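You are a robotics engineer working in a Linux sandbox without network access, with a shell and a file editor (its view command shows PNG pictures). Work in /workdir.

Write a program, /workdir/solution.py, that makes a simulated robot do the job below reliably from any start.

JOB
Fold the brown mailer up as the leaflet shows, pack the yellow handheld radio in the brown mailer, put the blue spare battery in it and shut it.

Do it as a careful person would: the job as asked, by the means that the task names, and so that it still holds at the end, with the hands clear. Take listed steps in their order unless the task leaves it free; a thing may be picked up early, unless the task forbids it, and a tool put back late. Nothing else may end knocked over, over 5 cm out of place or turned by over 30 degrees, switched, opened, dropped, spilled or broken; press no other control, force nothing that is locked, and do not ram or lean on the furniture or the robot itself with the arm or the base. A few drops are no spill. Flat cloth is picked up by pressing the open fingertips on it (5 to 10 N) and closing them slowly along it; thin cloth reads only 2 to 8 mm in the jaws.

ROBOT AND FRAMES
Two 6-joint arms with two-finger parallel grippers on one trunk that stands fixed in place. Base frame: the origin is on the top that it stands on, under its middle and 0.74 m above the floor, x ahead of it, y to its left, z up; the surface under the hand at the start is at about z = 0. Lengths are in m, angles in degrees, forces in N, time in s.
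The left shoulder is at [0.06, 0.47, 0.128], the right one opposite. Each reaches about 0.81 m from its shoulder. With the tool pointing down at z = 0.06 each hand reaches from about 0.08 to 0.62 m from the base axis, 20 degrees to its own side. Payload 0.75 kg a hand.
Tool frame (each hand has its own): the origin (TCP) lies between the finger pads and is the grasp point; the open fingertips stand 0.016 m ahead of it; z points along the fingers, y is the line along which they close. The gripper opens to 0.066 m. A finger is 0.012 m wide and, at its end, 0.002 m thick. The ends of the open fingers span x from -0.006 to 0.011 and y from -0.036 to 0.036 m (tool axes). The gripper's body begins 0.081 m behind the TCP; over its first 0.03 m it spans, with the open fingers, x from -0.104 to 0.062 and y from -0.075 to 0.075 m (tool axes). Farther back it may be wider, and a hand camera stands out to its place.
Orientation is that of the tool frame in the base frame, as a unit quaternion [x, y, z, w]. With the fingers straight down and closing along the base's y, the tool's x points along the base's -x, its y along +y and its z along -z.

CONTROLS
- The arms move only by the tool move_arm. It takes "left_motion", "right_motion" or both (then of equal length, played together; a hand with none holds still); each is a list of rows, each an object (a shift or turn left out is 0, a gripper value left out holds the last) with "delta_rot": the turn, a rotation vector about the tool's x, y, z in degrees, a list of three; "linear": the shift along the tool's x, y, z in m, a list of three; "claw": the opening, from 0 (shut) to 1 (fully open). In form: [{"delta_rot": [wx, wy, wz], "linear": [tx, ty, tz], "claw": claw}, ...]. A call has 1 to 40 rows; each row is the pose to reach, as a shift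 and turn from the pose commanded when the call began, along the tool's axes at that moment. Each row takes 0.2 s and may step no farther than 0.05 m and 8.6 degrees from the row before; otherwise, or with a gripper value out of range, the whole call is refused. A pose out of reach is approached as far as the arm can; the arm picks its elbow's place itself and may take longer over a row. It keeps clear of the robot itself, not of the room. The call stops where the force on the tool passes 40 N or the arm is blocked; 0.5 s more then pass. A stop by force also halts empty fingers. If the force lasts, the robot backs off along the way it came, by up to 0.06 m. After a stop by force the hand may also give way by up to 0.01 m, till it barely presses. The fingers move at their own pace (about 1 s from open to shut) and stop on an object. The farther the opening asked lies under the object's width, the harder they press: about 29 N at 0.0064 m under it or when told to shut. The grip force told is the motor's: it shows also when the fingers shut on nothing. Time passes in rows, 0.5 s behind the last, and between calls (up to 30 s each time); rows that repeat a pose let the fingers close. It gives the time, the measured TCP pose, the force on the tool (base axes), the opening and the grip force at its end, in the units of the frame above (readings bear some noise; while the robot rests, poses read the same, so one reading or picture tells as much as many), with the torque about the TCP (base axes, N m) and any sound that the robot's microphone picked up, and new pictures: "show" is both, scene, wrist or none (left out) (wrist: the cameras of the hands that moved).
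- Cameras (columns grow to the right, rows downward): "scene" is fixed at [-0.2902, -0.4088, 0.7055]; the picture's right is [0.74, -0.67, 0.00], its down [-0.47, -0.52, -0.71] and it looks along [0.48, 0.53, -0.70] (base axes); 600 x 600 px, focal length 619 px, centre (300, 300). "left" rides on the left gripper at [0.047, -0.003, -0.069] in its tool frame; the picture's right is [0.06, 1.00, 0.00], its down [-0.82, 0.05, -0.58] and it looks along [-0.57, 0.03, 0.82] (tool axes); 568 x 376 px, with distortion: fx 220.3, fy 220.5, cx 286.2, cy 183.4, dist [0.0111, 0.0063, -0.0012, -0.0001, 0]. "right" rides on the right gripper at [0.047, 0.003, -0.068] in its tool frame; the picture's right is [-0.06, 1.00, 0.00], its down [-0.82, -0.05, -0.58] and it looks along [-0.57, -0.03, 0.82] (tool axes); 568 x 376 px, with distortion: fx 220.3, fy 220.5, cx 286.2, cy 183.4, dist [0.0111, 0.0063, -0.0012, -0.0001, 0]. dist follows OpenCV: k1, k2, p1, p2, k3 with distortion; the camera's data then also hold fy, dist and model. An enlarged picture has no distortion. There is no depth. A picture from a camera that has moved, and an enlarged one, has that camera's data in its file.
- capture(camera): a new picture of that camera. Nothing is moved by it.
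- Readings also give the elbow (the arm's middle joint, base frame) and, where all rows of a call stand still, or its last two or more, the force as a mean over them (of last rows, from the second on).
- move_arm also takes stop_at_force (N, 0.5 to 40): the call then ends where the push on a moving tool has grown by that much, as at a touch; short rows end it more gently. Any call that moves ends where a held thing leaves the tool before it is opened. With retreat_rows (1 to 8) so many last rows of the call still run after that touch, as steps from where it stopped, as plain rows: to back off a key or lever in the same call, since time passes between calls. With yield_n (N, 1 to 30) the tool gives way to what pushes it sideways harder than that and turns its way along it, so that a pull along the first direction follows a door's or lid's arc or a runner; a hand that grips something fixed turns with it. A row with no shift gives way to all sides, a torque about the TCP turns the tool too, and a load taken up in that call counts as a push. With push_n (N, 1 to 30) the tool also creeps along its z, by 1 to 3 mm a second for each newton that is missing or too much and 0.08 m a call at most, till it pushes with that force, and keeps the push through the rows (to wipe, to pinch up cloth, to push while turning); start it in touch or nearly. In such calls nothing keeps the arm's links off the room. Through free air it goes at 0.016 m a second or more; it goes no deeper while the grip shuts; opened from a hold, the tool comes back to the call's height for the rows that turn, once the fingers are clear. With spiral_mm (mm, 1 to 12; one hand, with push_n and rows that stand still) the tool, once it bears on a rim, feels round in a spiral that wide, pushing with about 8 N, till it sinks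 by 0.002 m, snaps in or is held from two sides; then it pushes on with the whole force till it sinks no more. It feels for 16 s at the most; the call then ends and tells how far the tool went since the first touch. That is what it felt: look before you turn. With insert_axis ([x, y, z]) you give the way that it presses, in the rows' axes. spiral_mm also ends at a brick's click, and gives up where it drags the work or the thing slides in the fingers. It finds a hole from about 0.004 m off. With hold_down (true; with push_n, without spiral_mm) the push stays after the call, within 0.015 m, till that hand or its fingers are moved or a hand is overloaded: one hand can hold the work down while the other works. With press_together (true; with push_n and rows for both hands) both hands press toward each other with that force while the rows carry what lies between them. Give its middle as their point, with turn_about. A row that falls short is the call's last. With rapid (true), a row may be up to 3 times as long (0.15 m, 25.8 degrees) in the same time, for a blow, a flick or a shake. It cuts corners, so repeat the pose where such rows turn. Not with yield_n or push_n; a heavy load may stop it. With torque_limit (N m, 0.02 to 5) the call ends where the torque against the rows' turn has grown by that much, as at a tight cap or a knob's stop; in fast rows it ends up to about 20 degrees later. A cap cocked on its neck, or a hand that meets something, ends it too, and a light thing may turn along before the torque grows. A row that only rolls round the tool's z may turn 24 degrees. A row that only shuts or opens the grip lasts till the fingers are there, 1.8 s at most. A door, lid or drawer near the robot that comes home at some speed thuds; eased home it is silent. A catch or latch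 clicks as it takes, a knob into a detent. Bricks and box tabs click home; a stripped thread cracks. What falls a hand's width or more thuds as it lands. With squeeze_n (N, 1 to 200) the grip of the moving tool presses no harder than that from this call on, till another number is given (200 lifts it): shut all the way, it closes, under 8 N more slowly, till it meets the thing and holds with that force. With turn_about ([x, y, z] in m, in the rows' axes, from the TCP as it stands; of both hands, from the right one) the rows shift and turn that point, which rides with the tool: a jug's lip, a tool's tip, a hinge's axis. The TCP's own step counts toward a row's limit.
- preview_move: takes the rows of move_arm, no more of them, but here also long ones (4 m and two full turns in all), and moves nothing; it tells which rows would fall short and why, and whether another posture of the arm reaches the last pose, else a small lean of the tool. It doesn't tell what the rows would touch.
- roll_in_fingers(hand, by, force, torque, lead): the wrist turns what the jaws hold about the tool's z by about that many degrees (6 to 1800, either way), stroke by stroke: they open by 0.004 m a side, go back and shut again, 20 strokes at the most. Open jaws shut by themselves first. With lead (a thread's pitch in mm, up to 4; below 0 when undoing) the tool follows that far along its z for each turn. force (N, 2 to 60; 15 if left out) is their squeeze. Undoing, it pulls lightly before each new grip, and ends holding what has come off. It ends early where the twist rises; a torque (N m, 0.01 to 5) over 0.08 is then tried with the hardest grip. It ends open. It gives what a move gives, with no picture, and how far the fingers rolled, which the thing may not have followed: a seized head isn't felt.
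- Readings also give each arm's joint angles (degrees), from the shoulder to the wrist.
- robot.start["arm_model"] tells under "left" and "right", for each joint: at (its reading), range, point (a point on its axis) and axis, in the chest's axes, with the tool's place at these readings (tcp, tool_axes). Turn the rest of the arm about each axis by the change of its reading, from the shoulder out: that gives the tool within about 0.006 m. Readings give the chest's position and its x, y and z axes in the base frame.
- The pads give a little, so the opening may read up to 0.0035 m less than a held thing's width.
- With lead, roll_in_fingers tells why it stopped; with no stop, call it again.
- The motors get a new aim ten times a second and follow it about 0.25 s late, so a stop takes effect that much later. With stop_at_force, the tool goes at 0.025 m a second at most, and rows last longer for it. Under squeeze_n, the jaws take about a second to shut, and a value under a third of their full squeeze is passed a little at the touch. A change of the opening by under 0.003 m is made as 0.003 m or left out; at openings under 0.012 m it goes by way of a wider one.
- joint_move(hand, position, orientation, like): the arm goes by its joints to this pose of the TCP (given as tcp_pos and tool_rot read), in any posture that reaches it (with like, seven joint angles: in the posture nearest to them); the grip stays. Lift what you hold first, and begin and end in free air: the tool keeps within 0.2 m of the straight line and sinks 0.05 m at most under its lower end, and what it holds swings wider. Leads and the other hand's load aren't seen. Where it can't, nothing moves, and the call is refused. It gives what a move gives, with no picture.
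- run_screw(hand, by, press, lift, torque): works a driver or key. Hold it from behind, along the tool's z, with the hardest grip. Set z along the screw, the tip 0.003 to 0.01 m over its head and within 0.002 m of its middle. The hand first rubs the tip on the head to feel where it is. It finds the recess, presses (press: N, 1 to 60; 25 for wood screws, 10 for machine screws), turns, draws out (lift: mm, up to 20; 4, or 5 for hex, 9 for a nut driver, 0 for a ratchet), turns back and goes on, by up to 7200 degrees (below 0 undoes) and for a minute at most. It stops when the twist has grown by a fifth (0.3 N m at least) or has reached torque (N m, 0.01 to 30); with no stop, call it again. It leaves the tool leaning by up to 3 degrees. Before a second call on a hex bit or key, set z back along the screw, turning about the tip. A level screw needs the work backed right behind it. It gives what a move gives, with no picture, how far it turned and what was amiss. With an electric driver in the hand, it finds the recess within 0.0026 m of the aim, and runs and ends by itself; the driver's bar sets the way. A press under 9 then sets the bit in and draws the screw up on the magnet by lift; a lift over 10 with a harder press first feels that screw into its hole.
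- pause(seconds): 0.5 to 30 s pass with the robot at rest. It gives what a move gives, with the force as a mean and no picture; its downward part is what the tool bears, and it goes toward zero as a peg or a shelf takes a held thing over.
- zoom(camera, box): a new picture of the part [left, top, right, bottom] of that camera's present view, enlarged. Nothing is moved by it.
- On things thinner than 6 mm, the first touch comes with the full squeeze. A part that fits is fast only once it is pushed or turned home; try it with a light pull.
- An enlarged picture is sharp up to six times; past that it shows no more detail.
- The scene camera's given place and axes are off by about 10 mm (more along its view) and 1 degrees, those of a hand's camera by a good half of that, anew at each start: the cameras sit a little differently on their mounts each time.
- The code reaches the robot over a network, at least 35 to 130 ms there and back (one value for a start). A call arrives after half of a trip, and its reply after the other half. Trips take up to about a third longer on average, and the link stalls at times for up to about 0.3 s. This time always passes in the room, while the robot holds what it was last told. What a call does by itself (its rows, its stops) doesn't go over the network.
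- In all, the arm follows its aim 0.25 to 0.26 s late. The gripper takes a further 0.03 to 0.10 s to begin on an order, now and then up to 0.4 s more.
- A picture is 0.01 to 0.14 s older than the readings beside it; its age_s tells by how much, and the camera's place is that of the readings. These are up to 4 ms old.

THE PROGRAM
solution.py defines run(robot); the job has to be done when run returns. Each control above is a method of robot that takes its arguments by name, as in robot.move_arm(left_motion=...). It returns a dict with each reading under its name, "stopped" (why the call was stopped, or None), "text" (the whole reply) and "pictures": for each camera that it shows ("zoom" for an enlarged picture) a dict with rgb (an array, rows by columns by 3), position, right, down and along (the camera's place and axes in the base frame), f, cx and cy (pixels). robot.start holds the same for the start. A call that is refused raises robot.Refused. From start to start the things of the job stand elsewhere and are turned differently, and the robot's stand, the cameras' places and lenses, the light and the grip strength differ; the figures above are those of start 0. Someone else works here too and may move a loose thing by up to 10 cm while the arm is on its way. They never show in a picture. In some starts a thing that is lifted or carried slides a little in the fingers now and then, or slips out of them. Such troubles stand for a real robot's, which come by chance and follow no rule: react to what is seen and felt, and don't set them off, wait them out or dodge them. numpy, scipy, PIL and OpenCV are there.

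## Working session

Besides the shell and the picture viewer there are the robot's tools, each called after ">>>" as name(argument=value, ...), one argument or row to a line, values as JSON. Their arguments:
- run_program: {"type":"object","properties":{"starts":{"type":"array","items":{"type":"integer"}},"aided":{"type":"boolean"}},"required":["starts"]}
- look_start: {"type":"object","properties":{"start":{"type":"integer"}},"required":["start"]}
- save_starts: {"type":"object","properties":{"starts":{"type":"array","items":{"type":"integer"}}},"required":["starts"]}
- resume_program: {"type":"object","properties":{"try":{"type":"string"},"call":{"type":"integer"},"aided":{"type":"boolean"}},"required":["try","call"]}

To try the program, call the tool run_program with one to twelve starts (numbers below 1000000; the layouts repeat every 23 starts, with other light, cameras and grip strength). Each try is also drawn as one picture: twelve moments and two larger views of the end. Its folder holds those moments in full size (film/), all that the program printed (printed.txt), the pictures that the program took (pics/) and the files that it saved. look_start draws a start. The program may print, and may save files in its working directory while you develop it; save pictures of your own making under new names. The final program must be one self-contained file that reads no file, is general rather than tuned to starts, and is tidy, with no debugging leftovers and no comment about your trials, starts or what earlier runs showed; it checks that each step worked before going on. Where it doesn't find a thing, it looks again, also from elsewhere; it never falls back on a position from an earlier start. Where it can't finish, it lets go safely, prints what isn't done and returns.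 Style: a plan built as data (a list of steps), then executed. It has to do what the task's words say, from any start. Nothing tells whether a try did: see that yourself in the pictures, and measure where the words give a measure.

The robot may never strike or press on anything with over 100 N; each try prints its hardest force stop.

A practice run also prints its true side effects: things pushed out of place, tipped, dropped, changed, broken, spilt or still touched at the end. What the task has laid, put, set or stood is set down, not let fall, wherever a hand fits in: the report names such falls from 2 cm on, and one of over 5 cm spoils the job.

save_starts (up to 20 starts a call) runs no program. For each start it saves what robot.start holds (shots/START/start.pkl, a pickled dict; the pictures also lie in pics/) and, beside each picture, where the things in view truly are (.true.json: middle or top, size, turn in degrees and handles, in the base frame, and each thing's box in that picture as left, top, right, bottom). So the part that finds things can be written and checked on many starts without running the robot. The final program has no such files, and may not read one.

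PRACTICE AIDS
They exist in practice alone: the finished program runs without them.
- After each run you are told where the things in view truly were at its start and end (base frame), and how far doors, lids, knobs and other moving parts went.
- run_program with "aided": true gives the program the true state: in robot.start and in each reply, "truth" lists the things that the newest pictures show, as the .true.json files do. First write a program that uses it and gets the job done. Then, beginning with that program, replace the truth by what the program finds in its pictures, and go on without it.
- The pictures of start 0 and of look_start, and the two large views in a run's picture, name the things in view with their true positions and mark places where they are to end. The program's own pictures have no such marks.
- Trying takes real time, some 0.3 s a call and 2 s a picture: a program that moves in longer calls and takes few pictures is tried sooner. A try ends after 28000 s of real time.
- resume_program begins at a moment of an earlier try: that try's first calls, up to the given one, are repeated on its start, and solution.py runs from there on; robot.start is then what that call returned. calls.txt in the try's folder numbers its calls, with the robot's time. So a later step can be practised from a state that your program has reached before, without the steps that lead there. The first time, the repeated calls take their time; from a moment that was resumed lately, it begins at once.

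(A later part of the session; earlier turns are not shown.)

```bash
cd /workdir && ls && wc -l src/* dev/*.py && cat src/10_core.py src/20_mailer.py
```

```text
dev
pics
runs
shots
solution.py
src
start0
tmp
  318 src/10_core.py
  118 src/20_mailer.py
  160 src/30_vision.py
   86 src/40_cell.py
  308 src/50_fold.py
   16 dev/a1.py
   40 dev/a2.py
   29 dev/a3.py
   33 dev/a4.py
   12 dev/build.py
   54 dev/devtools.py
   75 dev/dry.py
   19 dev/e1.py
    4 dev/e10.py
   28 dev/e11.py
   13 dev/e12.py
    9 dev/e13.py
   10 dev/e14.py
    7 dev/e15.py
   10 dev/e16.py
   17 dev/e17.py
   26 dev/e2.py
   13 dev/e3.py
   11 dev/e4.py
   13 dev/e5.py
   18 dev/e6.py
   13 dev/e7.py
    4 dev/e8.py
    6 dev/e9.py
   29 dev/kin.py
   71 dev/lib0.py
   20 dev/montage.py
   10 dev/plot.py
    7 dev/probe.py
   11 dev/reach.py
   26 dev/rect.py
   10 dev/t_find.py
   14 dev/tile.py
   14 dev/top.py
   77 dev/vis0.py
 1759 total
import re

import cv2
import numpy as np
from scipy.ndimage import map_coordinates
from scipy.spatial.transform import Rotation

HANDS = ("left", "right")
SIDE = {"left": 1, "right": -1}
OTHER = {"left": "right", "right": "left"}
OPENING = 66.0
TIP = 16.0
EX, EY, EZ = np.eye(3)


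class Failed(Exception):
    """A step did not have its effect."""


# ---------------------------------------------------------------- geometry

def vec(*values):
    return np.array(values, float)


def unit(v):
    v = np.asarray(v, float)
    return v / np.linalg.norm(v)


def sin(degrees):
    return np.sin(np.radians(degrees))


def cos(degrees):
    return np.cos(np.radians(degrees))


def spin(rotvec):
    """Rotation matrix of a rotation vector in degrees."""
    return cv2.Rodrigues(np.radians(np.asarray(rotvec, float)))[0]


def turn_of(matrix):
    """Rotation vector of a rotation matrix, in degrees."""
    return Rotation.from_matrix(matrix).as_rotvec(degrees=True)


def heading(azimuth):
    return vec(cos(azimuth), sin(azimuth), 0)


def axes(along, closing):
    """Tool axes with the fingers along one direction and closing along the other."""
    z = unit(along)
    y = unit(closing - z * (z @ closing))
    return np.c_[np.cross(y, z), y, z]


# ---------------------------------------------------------------- arms

class Arm:
    """Kinematics of one arm, its calibration and a model of its soft joints."""

    JOINTS = [0, 1, 3, 4, 5, 6]
    FRICTION = vec(0.20, 0.42, 0.42, 0.14, 0.06, 0.20)   # degrees of dead band, each way
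    SOFTNESS = vec(0.85, 0.275, 0.27, 1.0, 0.34, 5.6)    # degrees per N m
    SAG = vec(0.0, 0.145, 0.16, 1.0, 0.3, 1.0)           # degrees per N m of own weight
    MASSES = (0.8, 0.32, 0.41, 0.12, 0.7)

    def __init__(self, name, start):
        model = start["arm_model"][name]
        chest = np.array(start["chest position"])
        pick = lambda key: np.array(model[key], float)[self.JOINTS]
        self.name = name
        self.home, self.limits = pick("at"), pick("range")
        self.points = 1e3 * (pick("point") + chest)
        self.hinges = np.array([unit(a) for a in pick("axis")])
        self.tcp = 1e3 * (np.array(model["tcp"]) + chest)
        self.frame = Rotation.from_matrix(np.array(model["tool_axes"]).T).as_matrix()
        self.zero = np.zeros(6)         # true joint angles minus read ones
        self.mount = np.zeros(6)        # shift and turn of the camera on its mount
        self.lean = np.zeros(6)         # side of the dead band that each joint was last sent to
        self.trim = np.zeros(6)         # correction learnt while settling
        self.q = self.home.copy()
        self.read(start)
        self.aim = self.q - self.sag(self.q)
        self.goal = Way(*self.pose(), claw=self.width / OPENING)
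        self.goal_q = self.q.copy()

    def chain(self, q):
        """TCP, tool axes, joint points and joint axes at these joint angles."""
        turn, shift, points, hinges = np.eye(3), np.zeros(3), [], []
        for point, hinge, angle in zip(self.points, self.hinges, q - self.home):
            points.append(turn @ point + shift)
            hinges.append(turn @ hinge)
            step = spin(hinge * angle)
            shift = shift + turn @ (point - step @ point)
            turn = turn @ step
        return turn @ self.tcp + shift, turn @ self.frame, np.array(points), np.array(hinges)

    def solve(self, p, R, q):
        """Joint angles for a pose, searched from q, and how far they miss it."""
        q = q.copy()
        for _ in range(40):
            p0, R0, points, hinges = self.chain(q)
            error = np.r_[p - p0, 3 * turn_of(R @ R0.T)]
            if np.abs(error).max() < 0.01:
                break
            J = np.vstack([np.radians(np.cross(hinges, p0 - points)).T, 3 * hinges.T])
            step = np.linalg.solve(J.T @ J + 1e-3 * np.eye(6), J.T @ error)
            q = np.clip(q + step * min(1, 20 / np.abs(step).max()), *self.limits.T)
        return q, np.linalg.norm(error)

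    def sag(self, q):
        p, R, points, hinges = self.chain(q)
        centres = [0.3 * points[1] + 0.7 * points[2], *(points[2:5] + points[3:6]) / 2, p - R @ vec(10, 0, 115)]
        torque = np.zeros(6)
        for joint, (mass, centre) in enumerate(zip(self.MASSES, centres), 2):
            torque[:joint] -= 9.81e-3 * mass * np.cross(hinges[:joint], centre - points[:joint])[:, 2]
        return self.SAG * torque

    def give(self, q, force, at):
        """How much farther the joints must be aimed to press with this force at a point of the tool."""
        p, R, points, hinges = self.chain(q)
        return self.SOFTNESS * 1e-3 * (np.cross(hinges, p + R @ at - points) @ force)

    def read(self, reply):
        get = lambda key: np.array(reply[f"{self.name}_{key}"], float)
        p, R = 1e3 * get("tcp_pos"), Rotation.from_quat(get("tool_rot")).as_matrix()
        self.q = self.solve(p, R, get("joint angles")[self.JOINTS])[0]
        self.width = 1e3 * float(get("gripper_width"))
        self.force = get("mean force" if f"{self.name}_mean force" in reply else "contact_force")

    def halt(self):
        """Take note that a stop has left the arm commanded to about where it is."""
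        self.aim, self.goal_q = self.q - self.sag(self.q), self.q.copy()
        self.goal = Way(*self.pose(), claw=self.goal.claw)

    def pose(self):
        return self.chain(self.q + self.zero)[:2]

    def point(self, at):
        p, R = self.pose()
        return p + R @ at

    def miss(self):
        """How far the working point of the tool is from where the present way point wants it."""
        return self.point(self.goal.at) - self.goal.p - self.goal.R @ self.goal.at

    def anchor(self):
        """Let the present way point follow a new calibration."""
        self.goal.p, self.goal.R = self.chain(self.goal_q + self.zero)[:2]

    def posture(self, way, near=None):
        """Joint readings at a way point: with the elbow up and the wrist bent down, or near the given ones."""
        if near is None:
            wrist, side = way.p - 220 * way.R[:, 2] - self.points[0], SIDE[self.name]
            waist = -side * np.degrees(np.arctan2(wrist[1], wrist[0]))
            yaw = side * (np.degrees(np.arctan2(way.R[1, 1], way.R[0, 1])) - 90)
            near = vec(waist, 10, 100, 0, 70, (waist + yaw + 180) % 360 - 180)
        q, miss = self.solve(way.p, way.R, near + self.zero)
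        if miss > 2:
            raise Failed(f"the {self.name} hand cannot reach {way.p.round()}")
        return q - self.zero

    def aim_for(self, way, q):
        """Joint aims that bring the joints to q and the tool to press as the way point says."""
        self.lean = np.clip(self.lean + (q - self.goal_q) / 0.15, -1, 1)
        self.goal, self.goal_q = way, q
        return q - self.sag(q) + self.FRICTION * self.lean + self.give(q, way.force, way.at) + self.trim


class Way:
    """A way point: true TCP, tool axes, opening, and the force to exert at a point of the tool."""

    def __init__(self, p, R, claw=None, force=(0, 0, 0), at=(0, 0, TIP)):
        self.p, self.R, self.claw = np.array(p, float), R, claw
        self.force, self.at = np.array(force, float), np.array(at, float)

    def but(self, shift=(0, 0, 0), claw=None, force=None):
        return Way(self.p + shift, self.R, self.claw if claw is None else claw,
                   self.force if force is None else force, self.at)

    def back(self, distance):
        """The same, drawn back along the fingers and pressing on nothing."""
        return self.but(-distance * self.R[:, 2], force=(0, 0, 0))

    def towards(self, other, share):
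        mix = lambda a, b: a + (b - a) * share
        R = self.R @ spin(share * turn_of(self.R.T @ other.R))
        at = mix(self.at, other.at)
        p = mix(self.p + self.R @ self.at, other.p + other.R @ other.at) - R @ at
        return Way(p, R, mix(self.claw, other.claw), mix(self.force, other.force), at)

    def rows_to(self, other, step):
        turn = np.linalg.norm(turn_of(self.R.T @ other.R))
        return max(np.linalg.norm(other.p - self.p) / step, turn / min(7, 0.6 * step),
                   abs(other.claw - self.claw) / 0.16, np.linalg.norm(other.force - self.force) / (1 + step), 1)


class Rig:
    """The robot, moved in true coordinates (mm)."""

    def __init__(self, robot):
        self.robot = robot
        self.arms = {hand: Arm(hand, robot.start) for hand in HANDS}

    def call(self, control, **arguments):
        reply = getattr(self.robot, control)(**arguments)
        if "left_tcp_pos" in reply:
            for arm in self.arms.values():
                arm.read(reply)
        return reply

    def command(self, hand, aim):
        """Go by the joints; this also tells exactly what the arm is commanded to."""
        arm = self.arms[hand]
        arm.aim, (p, R) = aim, arm.chain(aim)[:2]
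        self.call("joint_move", hand=hand, position=(p / 1e3).tolist(), like=np.insert(aim, 2, 0).tolist(),
                  orientation=Rotation.from_matrix(R).as_quat().tolist())

    def jump(self, hand, way):
        arm = self.arms[hand]
        arm.trim = np.zeros(6)
        self.command(hand, arm.aim_for(way.but(claw=arm.goal.claw), arm.posture(way)))

    def move(self, paths, speed=100, rest=0, **options):
        """Follow lists of way points, one list for each hand that moves, side by side. Speed is in mm/s."""
        aims = {hand: [] for hand in paths}
        for hand in paths:
            self.arms[hand].anchor()
        for index in range(max(map(len, paths.values()))):
            legs = {}
            for hand, path in paths.items():
                begin, end = self.arms[hand].goal, path[min(index, len(path) - 1)]
                legs[hand] = begin, end.but(claw=begin.claw if end.claw is None else None)
            count = int(np.ceil(max(a.rows_to(b, 0.2 * speed) for a, b in legs.values()) - 1e-6))
            for hand, (begin, end) in legs.items():
                arm = self.arms[hand]
                for row in range(1, count + 1):
                    way = begin.towards(end, row / count)
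                    aims[hand].append((arm.aim_for(way, arm.posture(way, arm.goal_q)), way.claw))
        self.play({hand: rows + rows[-1:] * rest for hand, rows in aims.items()}, **options)

    def swing(self, paths, rest=0):
        """Go briskly through way points in free air, joint by joint."""
        aims = {}
        for hand, path in paths.items():
            arm, aims[hand] = self.arms[hand], []
            arm.trim = np.zeros(6)
            for way in path:
                way = way.but(claw=arm.goal.claw if way.claw is None else None)
                begin, end = arm.goal_q, arm.posture(way)
                poses = [arm.chain(q)[:2] for q in np.linspace(begin, end, 9)]
                count = max(np.abs(end - begin).max() / 14, *(
                    8 * max(np.linalg.norm(p1 - p0) / 55, np.linalg.norm(turn_of(R0.T @ R1)) / 16)
                    for (p0, R0), (p1, R1) in zip(poses, poses[1:])))
                for q in np.linspace(begin, end, int(count) + 2)[1:]:
                    aims[hand].append((arm.aim_for(way, q), way.claw))
        count = max(map(len, aims.values())) + rest
        self.play({hand: rows + rows[-1:] * (count - len(rows)) for hand, rows in aims.items()}, rapid=True)

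    def paced(self, aims, scale):
        """The same rows, with more put in where a step would be too long."""
        last, rows = {hand: self.arms[hand].aim for hand in aims}, {hand: [] for hand in aims}
        for step in zip(*aims.values()):
            size = 0
            for hand, (aim, _) in zip(aims, step):
                (p0, R0), (p1, R1) = (self.arms[hand].chain(q)[:2] for q in (last[hand], aim))
                size = max(size, np.linalg.norm(p1 - p0) / 46, np.linalg.norm(turn_of(R0.T @ R1)) / 8)
            for hand, (aim, claw) in zip(aims, step):
                rows[hand] += [(q, claw) for q in np.linspace(last[hand], aim, int(size / scale) + 2)[1:]]
                last[hand] = aim
        return rows

    def play(self, aims, holding=False, **options):
        """Send rows of joint aims. Card that only passes between the fingers may leave them; what is held may not."""
        aims = self.paced(aims, 3 if options.get("rapid") else 1)
        while any(aims.values()):
            motions = {}
            for hand, rows in aims.items():
                arm = self.arms[hand]
                p0, R0 = arm.chain(arm.aim)[:2]
                motions[hand + "_motion"] = motion = []
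                for arm.aim, claw in rows[:40]:
                    p, R = arm.chain(arm.aim)[:2]
                    motion.append({"linear": (R0.T @ (p - p0) / 1e3).tolist(),
                                   "delta_rot": turn_of(R0.T @ R).tolist(), "claw": float(np.clip(claw, 0, 1))})
            reply, done = self.call("move_arm", **motions, **options), 40
            stopped = reply["stopped"]
            if stopped and (holding or "left the tool" not in stopped):
                for hand in aims:
                    self.arms[hand].halt()
                raise Failed(f"a move was stopped: {stopped}")
            if stopped:
                row = re.search(r"row (\d+)", stopped)
                done = int(row.group(1)) if row else 1
            for hand, rows in aims.items():
                if stopped or f"{hand} hand out of reach" in reply["text"]:
                    self.command(hand, rows[:done][-1][0])
            aims = {hand: rows[done:] for hand, rows in aims.items()}

    def settle(self, hands, within=1.2, tries=2):
        """Trim the aims of hands in free air until they stand at their way points."""
        for _ in range(tries):
            aims = {}
            for hand in hands:
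                arm = self.arms[hand]
                if np.linalg.norm(arm.miss()) < within:
                    continue
                error = arm.goal_q - arm.q
                lean = np.clip(arm.lean + error / 0.15, -1, 1)
                step = 0.8 * error + arm.FRICTION * (lean - arm.lean)
                arm.lean, arm.trim = lean, arm.trim + 0.8 * error
                aims[hand] = [(arm.aim + step, arm.goal.claw)] * 2
            if aims:
                self.play(aims)


# ---------------------------------------------------------------- the mailer
# Its own frame: u from the front wall to the lid, v to the left, z up from the table (mm).

CARD = 3.0
HALF_U, HALF_V, WALL = 54.0, 90.9, 65.0
EAR_V, WING_V, LID, SPINE, INNER = 87.4, 79.6, 104.5, 6.6, 62.4
SLOTS = [[(a, s * 81.7), (b, s * 81.7), (b, s * 86.2), (a, s * 86.2)]
         for s in (1, -1) for a, b in ((16.8, 39.6), (-39.6, -16.8))]


def die_cut():
    """Each panel of the flat blank: parent, a point of its crease, the way it lies from there, outline."""
    across = lambda half: half + [(u, -v) for u, v in half[::-1]]
    along = lambda half: half + [(-u, v) for u, v in half[::-1]]
    panels = {
        "floor": (None, None, None, across([(-54, 90.9), (54, 90.9)])),
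        "front": ("floor", (-54, 0), (-1, 0), across([(-54, 87.4), (-118.8, 87.4), (-118.8, 11), (-113.3, 9.6),
                                                      (-109.3, 5.6), (-107.8, 0.1)])),
        "back": ("floor", (54, 0), (1, 0), across([(54, 87.4), (119, 87.4)])),
        "lid": ("back", (119, 0), (1, 0), across([(119, 79.6), (223.5, 79.6)])),
        "tuck": ("lid", (223.5, 0), (1, 0), across([(223.5, 75.4), (261.5, 75.4), (269.2, 73.9), (275.6, 69.5),
                                                    (280, 63.1), (281.5, 55.4)])),
    }
    ear = [(57, 87.4), (57, 133), (60.9, 137), (100.9, 137), (114.9, 112.3), (116.7, 87.4)]
    for hand, s in SIDE.items():
        for name, parent, v, outline in (
                ("front ear", "front", 87.4, [(-u, v) for u, v in ear]),
                ("back ear", "back", 87.4, ear),
                ("wing", "lid", 79.6, [(121.8, 79.6), (123, 89.4), (126.2, 98), (133.1, 108.4), (141.3, 116.8),
                                       (152.7, 126.3), (165.4, 135.4), (196.9, 135.4), (216.8, 79.6)]),
                ("outer", "floor", 90.9, along([(54, 90.9), (55.2, 96.7), (55.2, 155.9)])),
                ("spine", f"{hand} outer", 155.9, along([(51.2, 155.9), (51, 162.5)])),
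                ("inner", f"{hand} spine", 162.5, along([(51, 162.5), (48.4, 224.9), (38.6, 224.9), (36.8, 228),
                                                         (19.5, 228), (18, 224.9)]))):
            panels[f"{hand} {name}"] = (parent, (0, s * v), (0, s), [(u, s * v) for u, v in outline])
    return panels


PANELS = die_cut()
NAMES = list(PANELS)


def inside(points, outline):
    """Which of these plane points lie within a polygon."""
    a = np.asarray(outline, float)
    b = np.roll(a, -1, 0)
    x, y = points[:, :1], points[:, 1:2]
    crossing = a[:, 0] + (y - a[:, 1]) * (b[:, 0] - a[:, 0]) / (b[:, 1] - a[:, 1] + 1e-12)
    return (((a[:, 1] > y) != (b[:, 1] > y)) & (x < crossing)).sum(1) % 2 == 1


def edge_samples(step=3.5):
    """Points along the panels' edges, with their outward directions and their panels."""
    points, normals, owners = [], [], []
    for index, outline, sense in [(i, p[3], 1) for i, p in enumerate(PANELS.values())] + [(0, s, -1) for s in SLOTS]:
        corners = np.array(outline, float)
        sense *= np.sign(cv2.contourArea(corners.astype(np.float32), True))
        for a, b in zip(corners, np.roll(corners, -1, 0)):
            length = np.linalg.norm(b - a)
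            count = int(length / step) if length > 5 else 0
            for k in range(count):
                points.append(a + (b - a) * (k + 0.5) / count)
                normals.append(sense * vec(b[1] - a[1], a[0] - b[0]) / length)
                owners.append(index)
    flat = lambda rows, z: np.c_[rows, np.full(len(rows), z)]
    return flat(points, CARD / 2), flat(normals, 0), np.array(owners)


EDGE_POINTS, EDGE_NORMALS, EDGE_OWNERS = edge_samples()


class Mailer:
    """Where the mailer lies (x, y, turn) and how far each crease is folded."""

    def __init__(self):
        self.place = np.zeros(3)
        self.folds = np.zeros(len(NAMES))

    def __getitem__(self, name):
        return self.folds[NAMES.index(name)]

    def __setitem__(self, name, angle):
        self.folds[NAMES.index(name)] = angle

    @property
    def R(self):
        return spin(self.place[2] * EZ)

    def at(self, u, v, z):
        return vec(*self.place[:2], 0) + self.R @ vec(u, v, z)

    def local(self, point):
        return self.R.T @ (point - self.at(0, 0, 0))

    def frames(self):
        """For each panel the turn and the shift that take it from the flat blank to where it is."""
        turns, shifts = [self.R], [self.at(0, 0, 0)]
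        for (parent, point, way, _), angle in zip(list(PANELS.values())[1:], self.folds[1:]):
            fold, pivot = spin(angle * vec(way[1], -way[0], 0)), vec(*point, CARD / 2)
            index = NAMES.index(parent)
            shifts.append(shifts[index] + turns[index] @ (pivot - fold @ pivot))
            turns.append(turns[index] @ fold)
        return np.array(turns), np.array(shifts)

    def range_along(self, eye, rays):
        """At which multiple of each ray from the eye the card is first met."""
        nearest = np.full(len(rays), np.inf)
        for name, turn, shift in zip(NAMES, *self.frames()):
            origin, way = turn.T @ (eye - shift), rays @ turn
            share = (np.copysign(CARD / 2, origin[2] - CARD / 2) + CARD / 2 - origin[2]) / (way[:, 2] + 1e-12)
            spots = origin[:2] + share[:, None] * way[:, :2]
            hit = (share > 0) & inside(spots, PANELS[name][3])
            for slot in SLOTS if name == "floor" else ():
                hit &= ~inside(spots, slot)
            nearest = np.where(hit, np.minimum(nearest, share), nearest)
        return nearest
```

```bash
cd /workdir && cat src/40_cell.py
```

```text
# ---------------------------------------------------------------- the work cell

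class Cell:
    """The rig, what is known of the mailer, and the ways of looking at it."""

    ZERO_SPREAD = (1.5, 0.6, 0.6, 3.5, 2.0, 4.0)
    MOUNT_SPREAD = (6, 6, 8, 0.5, 0.5, 0.5)

    def __init__(self, robot):
        self.rig = Rig(robot)
        self.arms = self.rig.arms
        self.mailer = Mailer()
        self.scene_mount = np.zeros(6)

    def view(self, camera, box=None):
        if box is None:
            picture = self.rig.call("capture", camera=camera)["pictures"][camera]
        else:
            picture = self.rig.call("zoom", camera=camera, box=[int(x) for x in box])["pictures"]["zoom"]
        return View(picture, self.arms.get(camera), self.scene_mount)

    def aside(self, hand):
        return Way(vec(270, 380 * SIDE[hand], 220), axes(-EZ, EY))

    def gaze(self, hand, target, distance, lean, pitch, yaw):
        """A way point from which the hand's camera sees the target above the fingers."""
        R = spin(yaw * EZ) @ spin(-SIDE[hand] * lean * EX) @ spin(pitch * EY) @ axes(-EZ, EY)
        return Way(target - R @ (vec(47, 0, -69) + distance * vec(-sin(20), 0, cos(20))), R, claw=1)

    def calibrate(self):
        """Find the blank, then both arms' joint zeros and the cameras' mounts from views of it."""
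        rig, mailer = self.rig, self.mailer
        for hand, arm in self.arms.items():
            rig.jump(hand, self.aside(hand))
        scene = self.view("scene")
        mailer.place[:] = search_blank([scene], range(-180, 180, 4))
        scene_unknowns = loose(self.scene_mount, (7, 7, 12, 0.7, 0.7, 0.7))
        fit([scene], mailer, loose(mailer.place, (30, 30, 5)) + scene_unknowns, (10, 8, 5, 3))
        place, everything, all_views = mailer.place.copy(), [], []
        for hand, arm in self.arms.items():
            unknowns = loose(arm.zero, self.ZERO_SPREAD) + loose(arm.mount, self.MOUNT_SPREAD)
            views = []
            for dx, dy, distance, lean, pitch, yaw in ((0, 0, 330, 20, 10, 0), (0, 30, 260, 10, -15, -50),
                                                       (30, 30, 250, 35, 15, 45), (-40, 110, 190, 0, -10, 30),
                                                       (40, 100, 190, 30, 20, -30), (-40, 60, 190, 30, -20, 0)):
                target = vec(place[0] + 70 + dx, place[1] + SIDE[hand] * dy, 0)
                rig.move({hand: [self.gaze(hand, target, distance, lean, pitch, SIDE[hand] * yaw)]}, speed=150, rest=2)
                views.append(self.view(hand))
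                if len(views) == 1:
                    mailer.place[:] = search_blank(views, place[2] + np.arange(-12, 13, 3))
                fit(views, mailer, loose(mailer.place, (12, 12, 1.5)) + unknowns,
                    (30, 30, 20, 12, 8, 4) if len(views) < 4 else (15, 8, 4), np.r_[place, np.zeros(12)])
            rig.move({hand: [self.aside(hand)]}, speed=150)
            everything += unknowns
            all_views += views
            place = mailer.place.copy() if hand == "left" else place
        edges, spread = fit(all_views + [scene], mailer, loose(mailer.place, (20, 20, 3)) + everything + scene_unknowns,
                            (25, 15, 8, 5, 3, 3), np.r_[place, np.zeros(30)])
        print("calib", mailer.place, [(int(e.agreeing().sum()), e.expected) for e in edges], spread)
        for arm in self.arms.values():
            print(arm.zero, arm.mount)

    def tip(self, spot, azimuth, tilt=0.0, slant=0.0, camera=-1, claw=0.0, finger=0, force=(0, 0, 0)):
        """A way point, in the mailer's frame, for the tip of one finger or for the middle between both.

        The fingers close along the azimuth; finger 1 is the one on that side, finger -1 the other. The wrist tilts
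        toward the azimuth and slants to the left of it, and the camera is to its left (1) or right (-1).
        """
        R = self.mailer.R @ spin(azimuth * EZ) @ spin(tilt * EY) @ spin(-slant * EX) @ axes(-EZ, camera * EX)
        at = vec(0, camera * finger * (OPENING / 2 * claw + 1), TIP)
        return Way(self.mailer.at(*spot) - R @ at, R, claw, self.mailer.R @ np.asarray(force, float), at)

    def grip(self, spot, along, camera, claw=0.0, force=(0, 0, 0)):
        """A way point, in the mailer's frame, with the fingertips at a spot, pointing along, and the camera to one side."""
        R = self.mailer.R @ axes(along, np.cross(along, camera))
        return Way(self.mailer.at(*spot) - TIP * R[:, 2], R, claw, self.mailer.R @ np.asarray(force, float))

    def locate(self, cameras, panels=(), slack=5):
        """Measure the mailer's place and the folds of these panels."""
        views = [self.view(camera) for camera in cameras]
        unknowns = loose(self.mailer.place, (slack, slack, slack / 2.5))
        unknowns += [(self.mailer.folds, index, 10 if name in panels else 1) for index, name in enumerate(NAMES) if index]
        edges, spread = fit(views, self.mailer, unknowns, (20, 12, 8, 4, 3))
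        return edges, spread
```

```bash
cd /workdir && cat src/50_fold.py
```

```text
# ---------------------------------------------------------------- folding

class Hinge:
    """A crease along the table: a point of it, and the azimuth in which its panel lies when flat."""

    def __init__(self, u, v, azimuth):
        self.point, self.azimuth, self.out = vec(u, v, CARD / 2), azimuth, heading(azimuth)

    def turned(self, angle, vector):
        return spin(angle * np.cross(self.out, EZ)) @ vector

    def at(self, angle, radius, off=0.0):
        """The point at this radius, and this far off the panel's middle on its outer side."""
        return self.point + self.turned(angle, radius * self.out - off * EZ)

    def push(self, angle, force):
        return self.turned(angle, force * EZ)


class Folder(Cell):
    """The moves that make a box of the blank."""

    def approach(self, ways, clear=70):
        """Bring hands from free air to just short of these way points."""
        self.rig.swing({hand: [way.back(clear), way.back(12)] for hand, way in ways.items()})

    def leave(self, hands, clear=70):
        self.rig.move({hand: [self.arms[hand].goal.back(0), self.arms[hand].goal.back(clear)] for hand in hands}, speed=200)

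    def retire(self, hands=HANDS):
        """Stand clear on the hands' own sides, looking at the mailer."""
        self.rig.swing({hand: [self.post(hand)] for hand in hands}, rest=1)

    def post(self, hand):
        side, turn = SIDE[hand], self.mailer.place[2]
        spot = self.mailer.R.T @ vec(max(0, 210 - self.mailer.place[0]), side * 150, 170)
        return self.tip(spot, 180 - turn, 0, -side * 12, -side, claw=1)

    def drag(self, goal, u, v):
        """Slide the mailer to a place with a fingertip of each hand on it."""
        def grips():
            return {hand: self.tip((u, side * v, CARD + 0.5), 180 - self.mailer.place[2], 0, 10 - side * 12, -side, force=(0, 0, -6))
                    for hand, side in SIDE.items()}
        first = grips()
        self.approach(first)
        self.rig.move({hand: [way.back(0), way] for hand, way in first.items()}, speed=50)
        say(self, 'grip')
        begin, paths = self.mailer.place.copy(), {hand: [] for hand in HANDS}
        for share in np.linspace(0, 1, 5)[1:]:
            self.mailer.place[:] = begin + share * (goal - begin)
            for hand, way in grips().items():
                paths[hand].append(way)
        self.rig.move(paths, speed=70, rest=1)
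        say(self, 'dragged')
        left, right = (self.arms[hand].point(first[hand].at) for hand in HANDS)
        self.mailer.place[2] = np.degrees(np.arctan2(*(left - right)[1::-1])) - 90
        self.mailer.place[:2] = ((left + right) / 2 - self.mailer.R @ vec(u, 0, 0))[:2]
        self.leave(HANDS)

    def pinch_front(self, hand, angle, force=(0, 0, -10), slant=0, claw=0.0):
        """The fingers on both faces of the front wall, the wrist slanting to the hand's own side."""
        side = SIDE[hand]
        spot = Hinge(-HALF_U, self.hold_v, 180).at(angle, 24 + slant / 3)
        return self.tip(spot, 180, 90 - angle, -side * slant, -side, claw, 0, force)

    def crack(self, hand, hinge, radius, preload, angle, camera=-1, holder=None):
        """Lift a flat panel by the grip of a finger pad on its edge."""
        def edge(fold, out=0.0, force=(0, 0, 0)):
            return self.tip(hinge.at(fold, radius, 0.8) + (out + 1) * hinge.out, hinge.azimuth, 11, 0, camera, 1, 1, force)
        rig, other, out = self.rig, OTHER[hand], self.mailer.R @ hinge.out
        self.approach({hand: edge(0, 7), **({other: holder} if holder else {})})
        rig.settle([hand])
        if holder:
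            rig.move({hand: [edge(0, 6, -3 * EZ)], other: [holder.but(force=-6 * EZ)]}, speed=35, rest=1)
            say(self, 'touch')
            holder = holder.but(self.arms[other].miss()[2] * EZ)
        holder = holder or self.arms[other].goal
        rig.move({hand: [edge(0, 6, -3 * EZ), edge(0, 0, -3 * hinge.out - 3 * EZ), edge(0, 0, -preload * hinge.out - 3 * EZ)],
                  other: [holder, holder, holder.but(force=holder.force + out * preload / 4)]}, speed=35, rest=1)
        say(self, 'edge')
        self.mailer.place[:2] += out[:2] * (out @ self.arms[hand].miss())
        rig.move({hand: [edge(angle * k, 0, hinge.turned(angle * k, 2 * EZ - preload * (1 - k * k / 3) * hinge.out))
                         for k in np.linspace(0, 1, 6)]}, speed=70)
        say(self, 'lifted'); self.view(hand); angles()
        return edge, holder

    def crack_front(self):
        self.hold_v = 25
        holder = self.tip((36, -5, CARD + 0.5), -35, 30, force=(0, 0, -18))
        edge, _ = self.crack("left", Hinge(-HALF_U, 22, 180), 64.8, 13, 38, holder=holder)
        self.rig.move({"left": [edge(38), edge(30, 22)], "right": [holder]}, speed=100)
        self.mailer["front"] = 8

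    def raise_front(self):
        hinge = Hinge(-HALF_U, self.hold_v, 180)
        def finger(angle, radius, off=0.0, tilt=31, claw=1.0, force=0.0):
            return self.tip(hinge.at(angle, radius, off), 180, tilt, 0, -1, claw, 1, hinge.push(angle, force))
        path = [finger(12, 84), finger(1, 75), finger(1, 62)]
        path += [finger(angle, radius, 2.5, tilt, claw, 1.5) for angle, radius, tilt, claw in (
            (20, 55, 31, 1), (32, 52, 31, 0.9), (45, 50, 31, 0.75), (60, 48, 31, 0.6), (72, 36, 22, 0.45), (80, 24, 10, 0.3))]
        self.rig.move({"left": path}, speed=70)
        self.mailer["front"] = 80
        self.rig.move({"left": [self.pinch_front("left", 80, (0, 0, 0))]}, rest=2)
        say(self, 'pinched'); self.view('left'); angles()
        self.leave(["right"])
        self.rig.swing({"right": [self.tip((260, -40, 80), 0, 11, claw=1, finger=1)]})
        self.mailer["front"] = 139
        self.rig.move({"left": [self.pinch_front("left", angle, (0, 0, -4)) for angle in (95, 110, 125, 139, 145)]}, rest=1)
        say(self, 'over', ['left']); self.view('left'); angles()
        self.rig.call("pause", seconds=4)
        self.mailer["front"] = 95
        self.rig.move({"left": [self.pinch_front("left", 95)]})

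    def pinch_lid(self, hand, back, lid, force=(0, 0, 0), claw=0.0, tilt=None):
        """The fingers on both faces of the lid, reaching in over its corner; lid is its angle to the table."""
        side = SIDE[hand]
        spot = Hinge(HALF_U, side * 42, 0).at(back, WALL) + 62 * vec(cos(lid), 0, sin(lid))
        return self.tip(spot, 0, tilt or 90 - lid, side * 40, -1, claw, 0, force)

    def lift_lid(self):
        hinge, mailer = Hinge(HALF_U + WALL, -25, 0), self.mailer
        self.crack("right", hinge, 162.5, 9, 16)
        def finger(angle, radius, force=0.0):
            return self.tip(hinge.at(angle, radius, 1), 0, 11, -angle / 5, -1, 1, 1, hinge.turned(angle, (-force, 0, force / 3)))
        mailer["lid"], mailer["front"] = 80, 105
        self.rig.move({"right": [finger(angle, 161, force) for angle, force in ((30, 6), (45, 5), (60, 4), (75, 3), (90, 3))],
                       "left": [self.pinch_front("left", angle) for angle in (118, 118, 115, 110, 100)]}, speed=120)
        say(self, 'up'); self.view('scene'); angles()
        mailer["lid"] = 36
        self.rig.move({"right": [finger(70, 168), finger(50, 185), finger(40, 200)]}, speed=150)

    def press_floor(self):
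        way = self.tip((38, 40, CARD + 0.5), 180, 14, force=(0, 0, -16))
        self.rig.move({"left": [way.back(85).but(claw=0.1), way.back(8), way.back(0), way]}, speed=130)

    def take_lid(self, hand, least=0):
        """Pinch the lid over its corner."""
        mailer = self.mailer
        self.rig.swing({hand: [self.pinch_lid(hand, mailer["back"], max(45, mailer["back"] + mailer["lid"]), claw=1).back(115)]}, rest=1)
        look(self, 'lid', ['back', 'lid', 'tuck'], (hand, 'scene'), 2)
        back, lid = mailer["back"], mailer["lid"] + mailer["back"]
        way = self.pinch_lid(hand, back, lid, claw=1, tilt=min(45, 90 - lid))
        mailer["lid"] = max(lid, 50) - back
        self.rig.move({hand: [way.back(100), way.but(claw=0.7), self.pinch_lid(hand, back, max(lid, 50))]}, speed=120, rest=2)
        say(self, 'pinched', [hand]); angles()

    def steer_back(self, hand, steps, front=None, **options):
        """Move the back wall by the pinched lid through steps of wall angle, lid angle, push on the wall, and weight."""
        hinge, mailer = Hinge(HALF_U, 0, 0), self.mailer
        forces = [hinge.push(back, push) - weight * hinge.turned(back, EX) for back, _, push, weight in steps]
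        paths = {hand: [self.pinch_lid(hand, back, lid, force) for (back, lid, _, _), force in zip(steps, forces)]}
        if front:
            mailer["front"] = front
            paths[OTHER[hand]] = [self.pinch_front(OTHER[hand], front, (-force[0] / 2, 0, -10), 20) for force in forces]
        mailer["back"], mailer["lid"] = steps[-1][0], steps[-1][1] - steps[-1][0]
        self.rig.move(paths, speed=70, **options)
        say(self, 'steered'); self.view('scene'); angles()

    def break_back(self):
        self.steer_back("right", ((12, 52, 6, -2), (35, 56, 6, -2), (58, 60, 6, -1), (80, 62, 6, 0)), rest=1)
        self.steer_back("right", ((62, 60, 2, 0), (48, 56, 0, 2)))
        self.leave(["left"], 90)

    def raise_back(self):
        self.steer_back("right", ((65, 60, 3, 2), (85, 60, 6, 2), (105, 58, 7, 2), (122, 52, 7, 2), (138, 44, 7, 2)), 78, rest=1)
        self.rig.call("pause", seconds=5)
        self.steer_back("right", ((120, 44, 4, 2), (100, 44, 2, 1), (76, 42, 0, 0)), 85)
        self.let_go("right", 0.4, 100)
        self.mailer["back"], self.mailer["lid"] = 71, -45

    def slide(self, hands, goal):
        """Slide the mailer to a place with the hands that hold it."""
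        mailer, paths = self.mailer, {hand: [] for hand in hands}
        begin, origin, turned = mailer.place.copy(), mailer.at(0, 0, 0), mailer.R
        for share, bearing in ((0, 0), (0.25, 0), (0.5, 0), (0.75, 0), (1, 0), (1, 1)):
            mailer.place[:] = begin + share * (goal - begin)
            turn = mailer.R @ turned.T
            for hand in hands:
                way = self.arms[hand].goal
                paths[hand].append(Way(mailer.at(0, 0, 0) + turn @ (way.p - origin), turn @ way.R, way.claw,
                                       bearing * turn @ way.force, way.at))
        self.rig.move(paths, speed=90)

    def let_go(self, hand, claw=0.35, clear=75):
        way = self.arms[hand].goal.back(0)
        self.rig.move({hand: [way, way.but(claw=claw), way.but(claw=claw), way.back(clear).but(claw=claw)]}, speed=150)

    def take_front(self, hand):
        """Pinch the front wall from above and hold it nearly upright."""
        self.hold_v, angle = 50 * SIDE[hand], self.mailer["front"]
        way = self.pinch_front(hand, angle, (0, 0, 0), 20, 0.45)
        self.rig.swing({hand: [way.back(100), way.back(55)]})
        self.mailer["front"] = 82
        self.rig.move({hand: [way, way.but(claw=0), way.but(claw=0), self.pinch_front(hand, 82, slant=20)]}, rest=1)
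        say(self, 'front', [hand])

    def fold_front_ear(self, hand):
        """Sweep the front ear on this hand's side in, well past square."""
        side, name, yaw, lean = SIDE[hand], f"{hand} front ear", 25 * (hand == "left"), 20
        hinge = Hinge(-HALF_U, side * EAR_V, 180)
        inward = hinge.push(self.mailer["front"], 1)
        def finger(angle, force=0.0, spare=0):
            way, normal = side * cos(angle) * EY + sin(angle) * inward, side * sin(angle) * EY - cos(angle) * inward
            off = np.interp(angle, (0, 90, 160), (12, 6, 8))
            spot = hinge.at(self.mailer["front"], 19) + 38 * way + (off + spare) * normal
            return self.tip(spot, side * (90 + yaw), lean * cos(yaw), -side * lean * sin(yaw), -side, force=-force * normal)
        self.approach({hand: finger(0, spare=10)})
        self.mailer[name] = 150
        self.rig.move({hand: [finger(0, spare=10)] + [finger(angle, 2) for angle in np.linspace(8, 160, 8)]}, speed=80, rest=1)
        say(self, name); self.view(hand); angles()
        self.rig.call("pause", seconds=3)
        self.mailer[name] = 92
        self.rig.move({hand: [finger(angle) for angle in (135, 110, 75)] + [finger(75).back(80)]}, speed=120)

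    def pinch_ear(self, hand, back, angle, claw=0.0, force=(0, 0, 0), deep=False):
        """The fingers on both faces of the back ear on this hand's side, slanting away from the lid's wing."""
        side = SIDE[hand]
        hinge = Hinge(HALF_U, side * EAR_V, 0)
        up, way = hinge.turned(back, EX), side * cos(angle) * EY + sin(angle) * hinge.push(back, 1)
        radius, out, slant = (24, 30, 12) if deep else (34, 34, np.interp(angle, (10, 90), (36, 0)))
        return self.grip(hinge.at(back, radius) + out * way, -cos(slant) * up - sin(slant) * way, way, claw, force)

    def fold_back_ear(self, hand):
        """Take the back ear between the fingers and turn it in, well past square."""
        mailer, name = self.mailer, f"{hand} back ear"
        way = self.pinch_ear(hand, mailer["back"], 0, 0.45)
        self.rig.swing({hand: [way.back(90), way.back(45)]})
        self.rig.move({hand: [way, way.but(claw=0.09)]}, rest=1)
        say(self, 'ear', [hand]); self.view(hand); angles()
        mailer[name] = 90
        self.rig.move({hand: [self.pinch_ear(hand, 74 + angle / 9, angle, 0.09) for angle in (10, 30, 50, 70, 90)]}, speed=100)
        say(self, 'ear90', [hand]); self.view(hand); angles()
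        mailer[name] = 155
        self.rig.move({hand: [self.pinch_ear(hand, 85, angle) for angle in (90, 90, 110, 130, 145, 158)]}, speed=100, rest=1)
        say(self, 'ear158'); self.view(hand); angles()
        self.rig.call("pause", seconds=4)
        mailer[name] = 90
        self.rig.move({hand: [self.pinch_ear(hand, back, angle) for back, angle in ((85, 135), (82, 112), (76, 90))]}, speed=100)

    def hold_ear(self, hand):
        """Pinch the folded back ear, by which the back wall is stood upright and the mailer held."""
        way = self.pinch_ear(hand, self.mailer["back"], 90, 0.45, deep=True)
        self.rig.swing({hand: [way.back(90), way.back(50)]})
        self.rig.move({hand: [way, way.but(claw=0), way.but(claw=0)]}, rest=1)
        say(self, 'ear', [hand]); self.view(hand); angles()

    def steady(self, hand, back):
        self.mailer["back"] = min(back, 90)
        self.rig.move({hand: [self.pinch_ear(hand, back, 90, force=(0, 0, -3), deep=True)]}, speed=50, rest=1)
        say(self, 'upright', [hand]); self.view(hand); angles()

    def side_spot(self, side, outer, inner, radius, off, u=0.0):
        """A point by the inner side wall, which stands at the angle inner to the table, the outer one at outer."""
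        hinge = Hinge(u, side * HALF_V, side * 90)
        along = WALL * hinge.turned(outer, hinge.out) + SPINE * hinge.turned((outer + inner) / 2, hinge.out)
        return along + hinge.at(inner, radius, off), hinge

    def on_floor(self, hand):
        """The shut fingers pressing on the floor of the box, on their own side."""
        side = SIDE[hand]
        return self.tip((0, side * 42, CARD + 0.5), side * 90, 5, 0, -side, force=(0, 0, -13))

    def lift_side(self, hand):
        """Crease the inner wall so that it stays off the table, get under its edge, and lift the whole side by it."""
        side, mailer = SIDE[hand], self.mailer
        def finger(outer, inner, force=0.0, out=0.0):
            spot, hinge = self.side_spot(side, outer, inner, INNER + out, 1.5)
            way = self.tip(spot, side * 90, 20, 0, -side, 1, 1, hinge.turned((outer + inner) / 2, force * (EZ / 3 - hinge.out)))
            return way.back(-10).but(force=way.force)
        edge, _ = self.crack(hand, Hinge(0, side * (HALF_V + WALL), side * 90), SPINE + INNER, 12, 50, -side, self.on_floor(OTHER[hand]))
        self.rig.move({hand: [edge(50), edge(42, 16), finger(0, 22, 0, 22), finger(0, 11, 0, 12), finger(0, 12, 3)]}, speed=80)
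        say(self, 'under', [hand]); self.view(hand); angles()
        mailer[f"{hand} outer"], mailer[f"{hand} spine"], mailer[f"{hand} inner"] = 70, 22, 8
        self.rig.move({hand: [finger(*step) for step in ((8, 32, 4), (22, 48, 4), (38, 65, 4), (54, 82, 3), (70, 100, 3))]}, speed=110, rest=1)
        say(self, 'up'); self.view(hand); angles()
        mailer[f"{hand} outer"], mailer[f"{hand} spine"], mailer[f"{hand} inner"] = 33, 14, 0
        self.rig.move({hand: [finger(55, 78, 0, 12), finger(45, 62, 0, 30), finger(40, 52, 0, 48)]}, speed=150)
        self.leave([OTHER[hand]], 90)

    def roll(self, hand, steps, **options):
        """Push the inner side wall through steps of outer and inner angle, radius, tilt, gap behind the wall, and force."""
        side, mailer = SIDE[hand], self.mailer
        def finger(outer, inner, radius, tilt, gap, force):
            gape = max(0, 110 - tilt - inner)
            spot, hinge = self.side_spot(side, outer, inner, INNER - (INNER - radius) * cos(gape), 2.5 + (INNER - radius) * sin(gape))
            width = 0 if gap is None else (HALF_V + 1.5 + gap - side * spot[1]) / cos(tilt) - 1
            return self.tip(spot, side * 90, tilt, 0, -side, width / OPENING, -1, hinge.push(inner, force))
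        path = [finger(*step) for step in steps]
        if steps[0][0] < 45:
            out = mailer.R @ (side * EY)
            self.rig.move({hand: [path[0].back(0).but(35 * out + 30 * EZ), path[0].back(0).but(22 * out)]}, speed=150)
        outer, inner = steps[-1][:2]
        mailer[f"{hand} outer"], mailer[f"{hand} spine"], mailer[f"{hand} inner"] = outer, (inner - outer) / 2, (inner - outer) / 2
        self.rig.move({hand: path}, speed=70, **options)
        say(self, f'roll {inner}', [hand]); self.view(hand); angles()

    def roll_side(self, hand):
        self.roll(hand, ((27, 36, 36, 22, None, 1.5), (45, 58, 36, 25, None, 1.5), (62, 80, 36, 28, None, 1.5),
                         (78, 110, 34, 30, None, 1.5), (90, 130, 33, 30, None, 1.5), (90, 150, 33, 30, 8, 2),
                         (90, 165, 33, 30, 6, 3), (90, 180, 33, 30, 4, 4), (90, 200, 35, 25, 3, 4), (90, 215, 38, 20, 2, 4)))

    def lock_side(self, hand):
        self.roll(hand, ((90, 230, 41, 14, 2, 3), (90, 245, 43, 8, 2, 2)))
        self.roll(hand, ((90, 258, 44, 3, 1, 1.5), (90, 270, 45, 0, 0, 0)))
        self.rig.move({hand: [self.arms[hand].goal.but(claw=0)]}, rest=3)
        say(self, 'shut'); self.view(hand); angles()
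```

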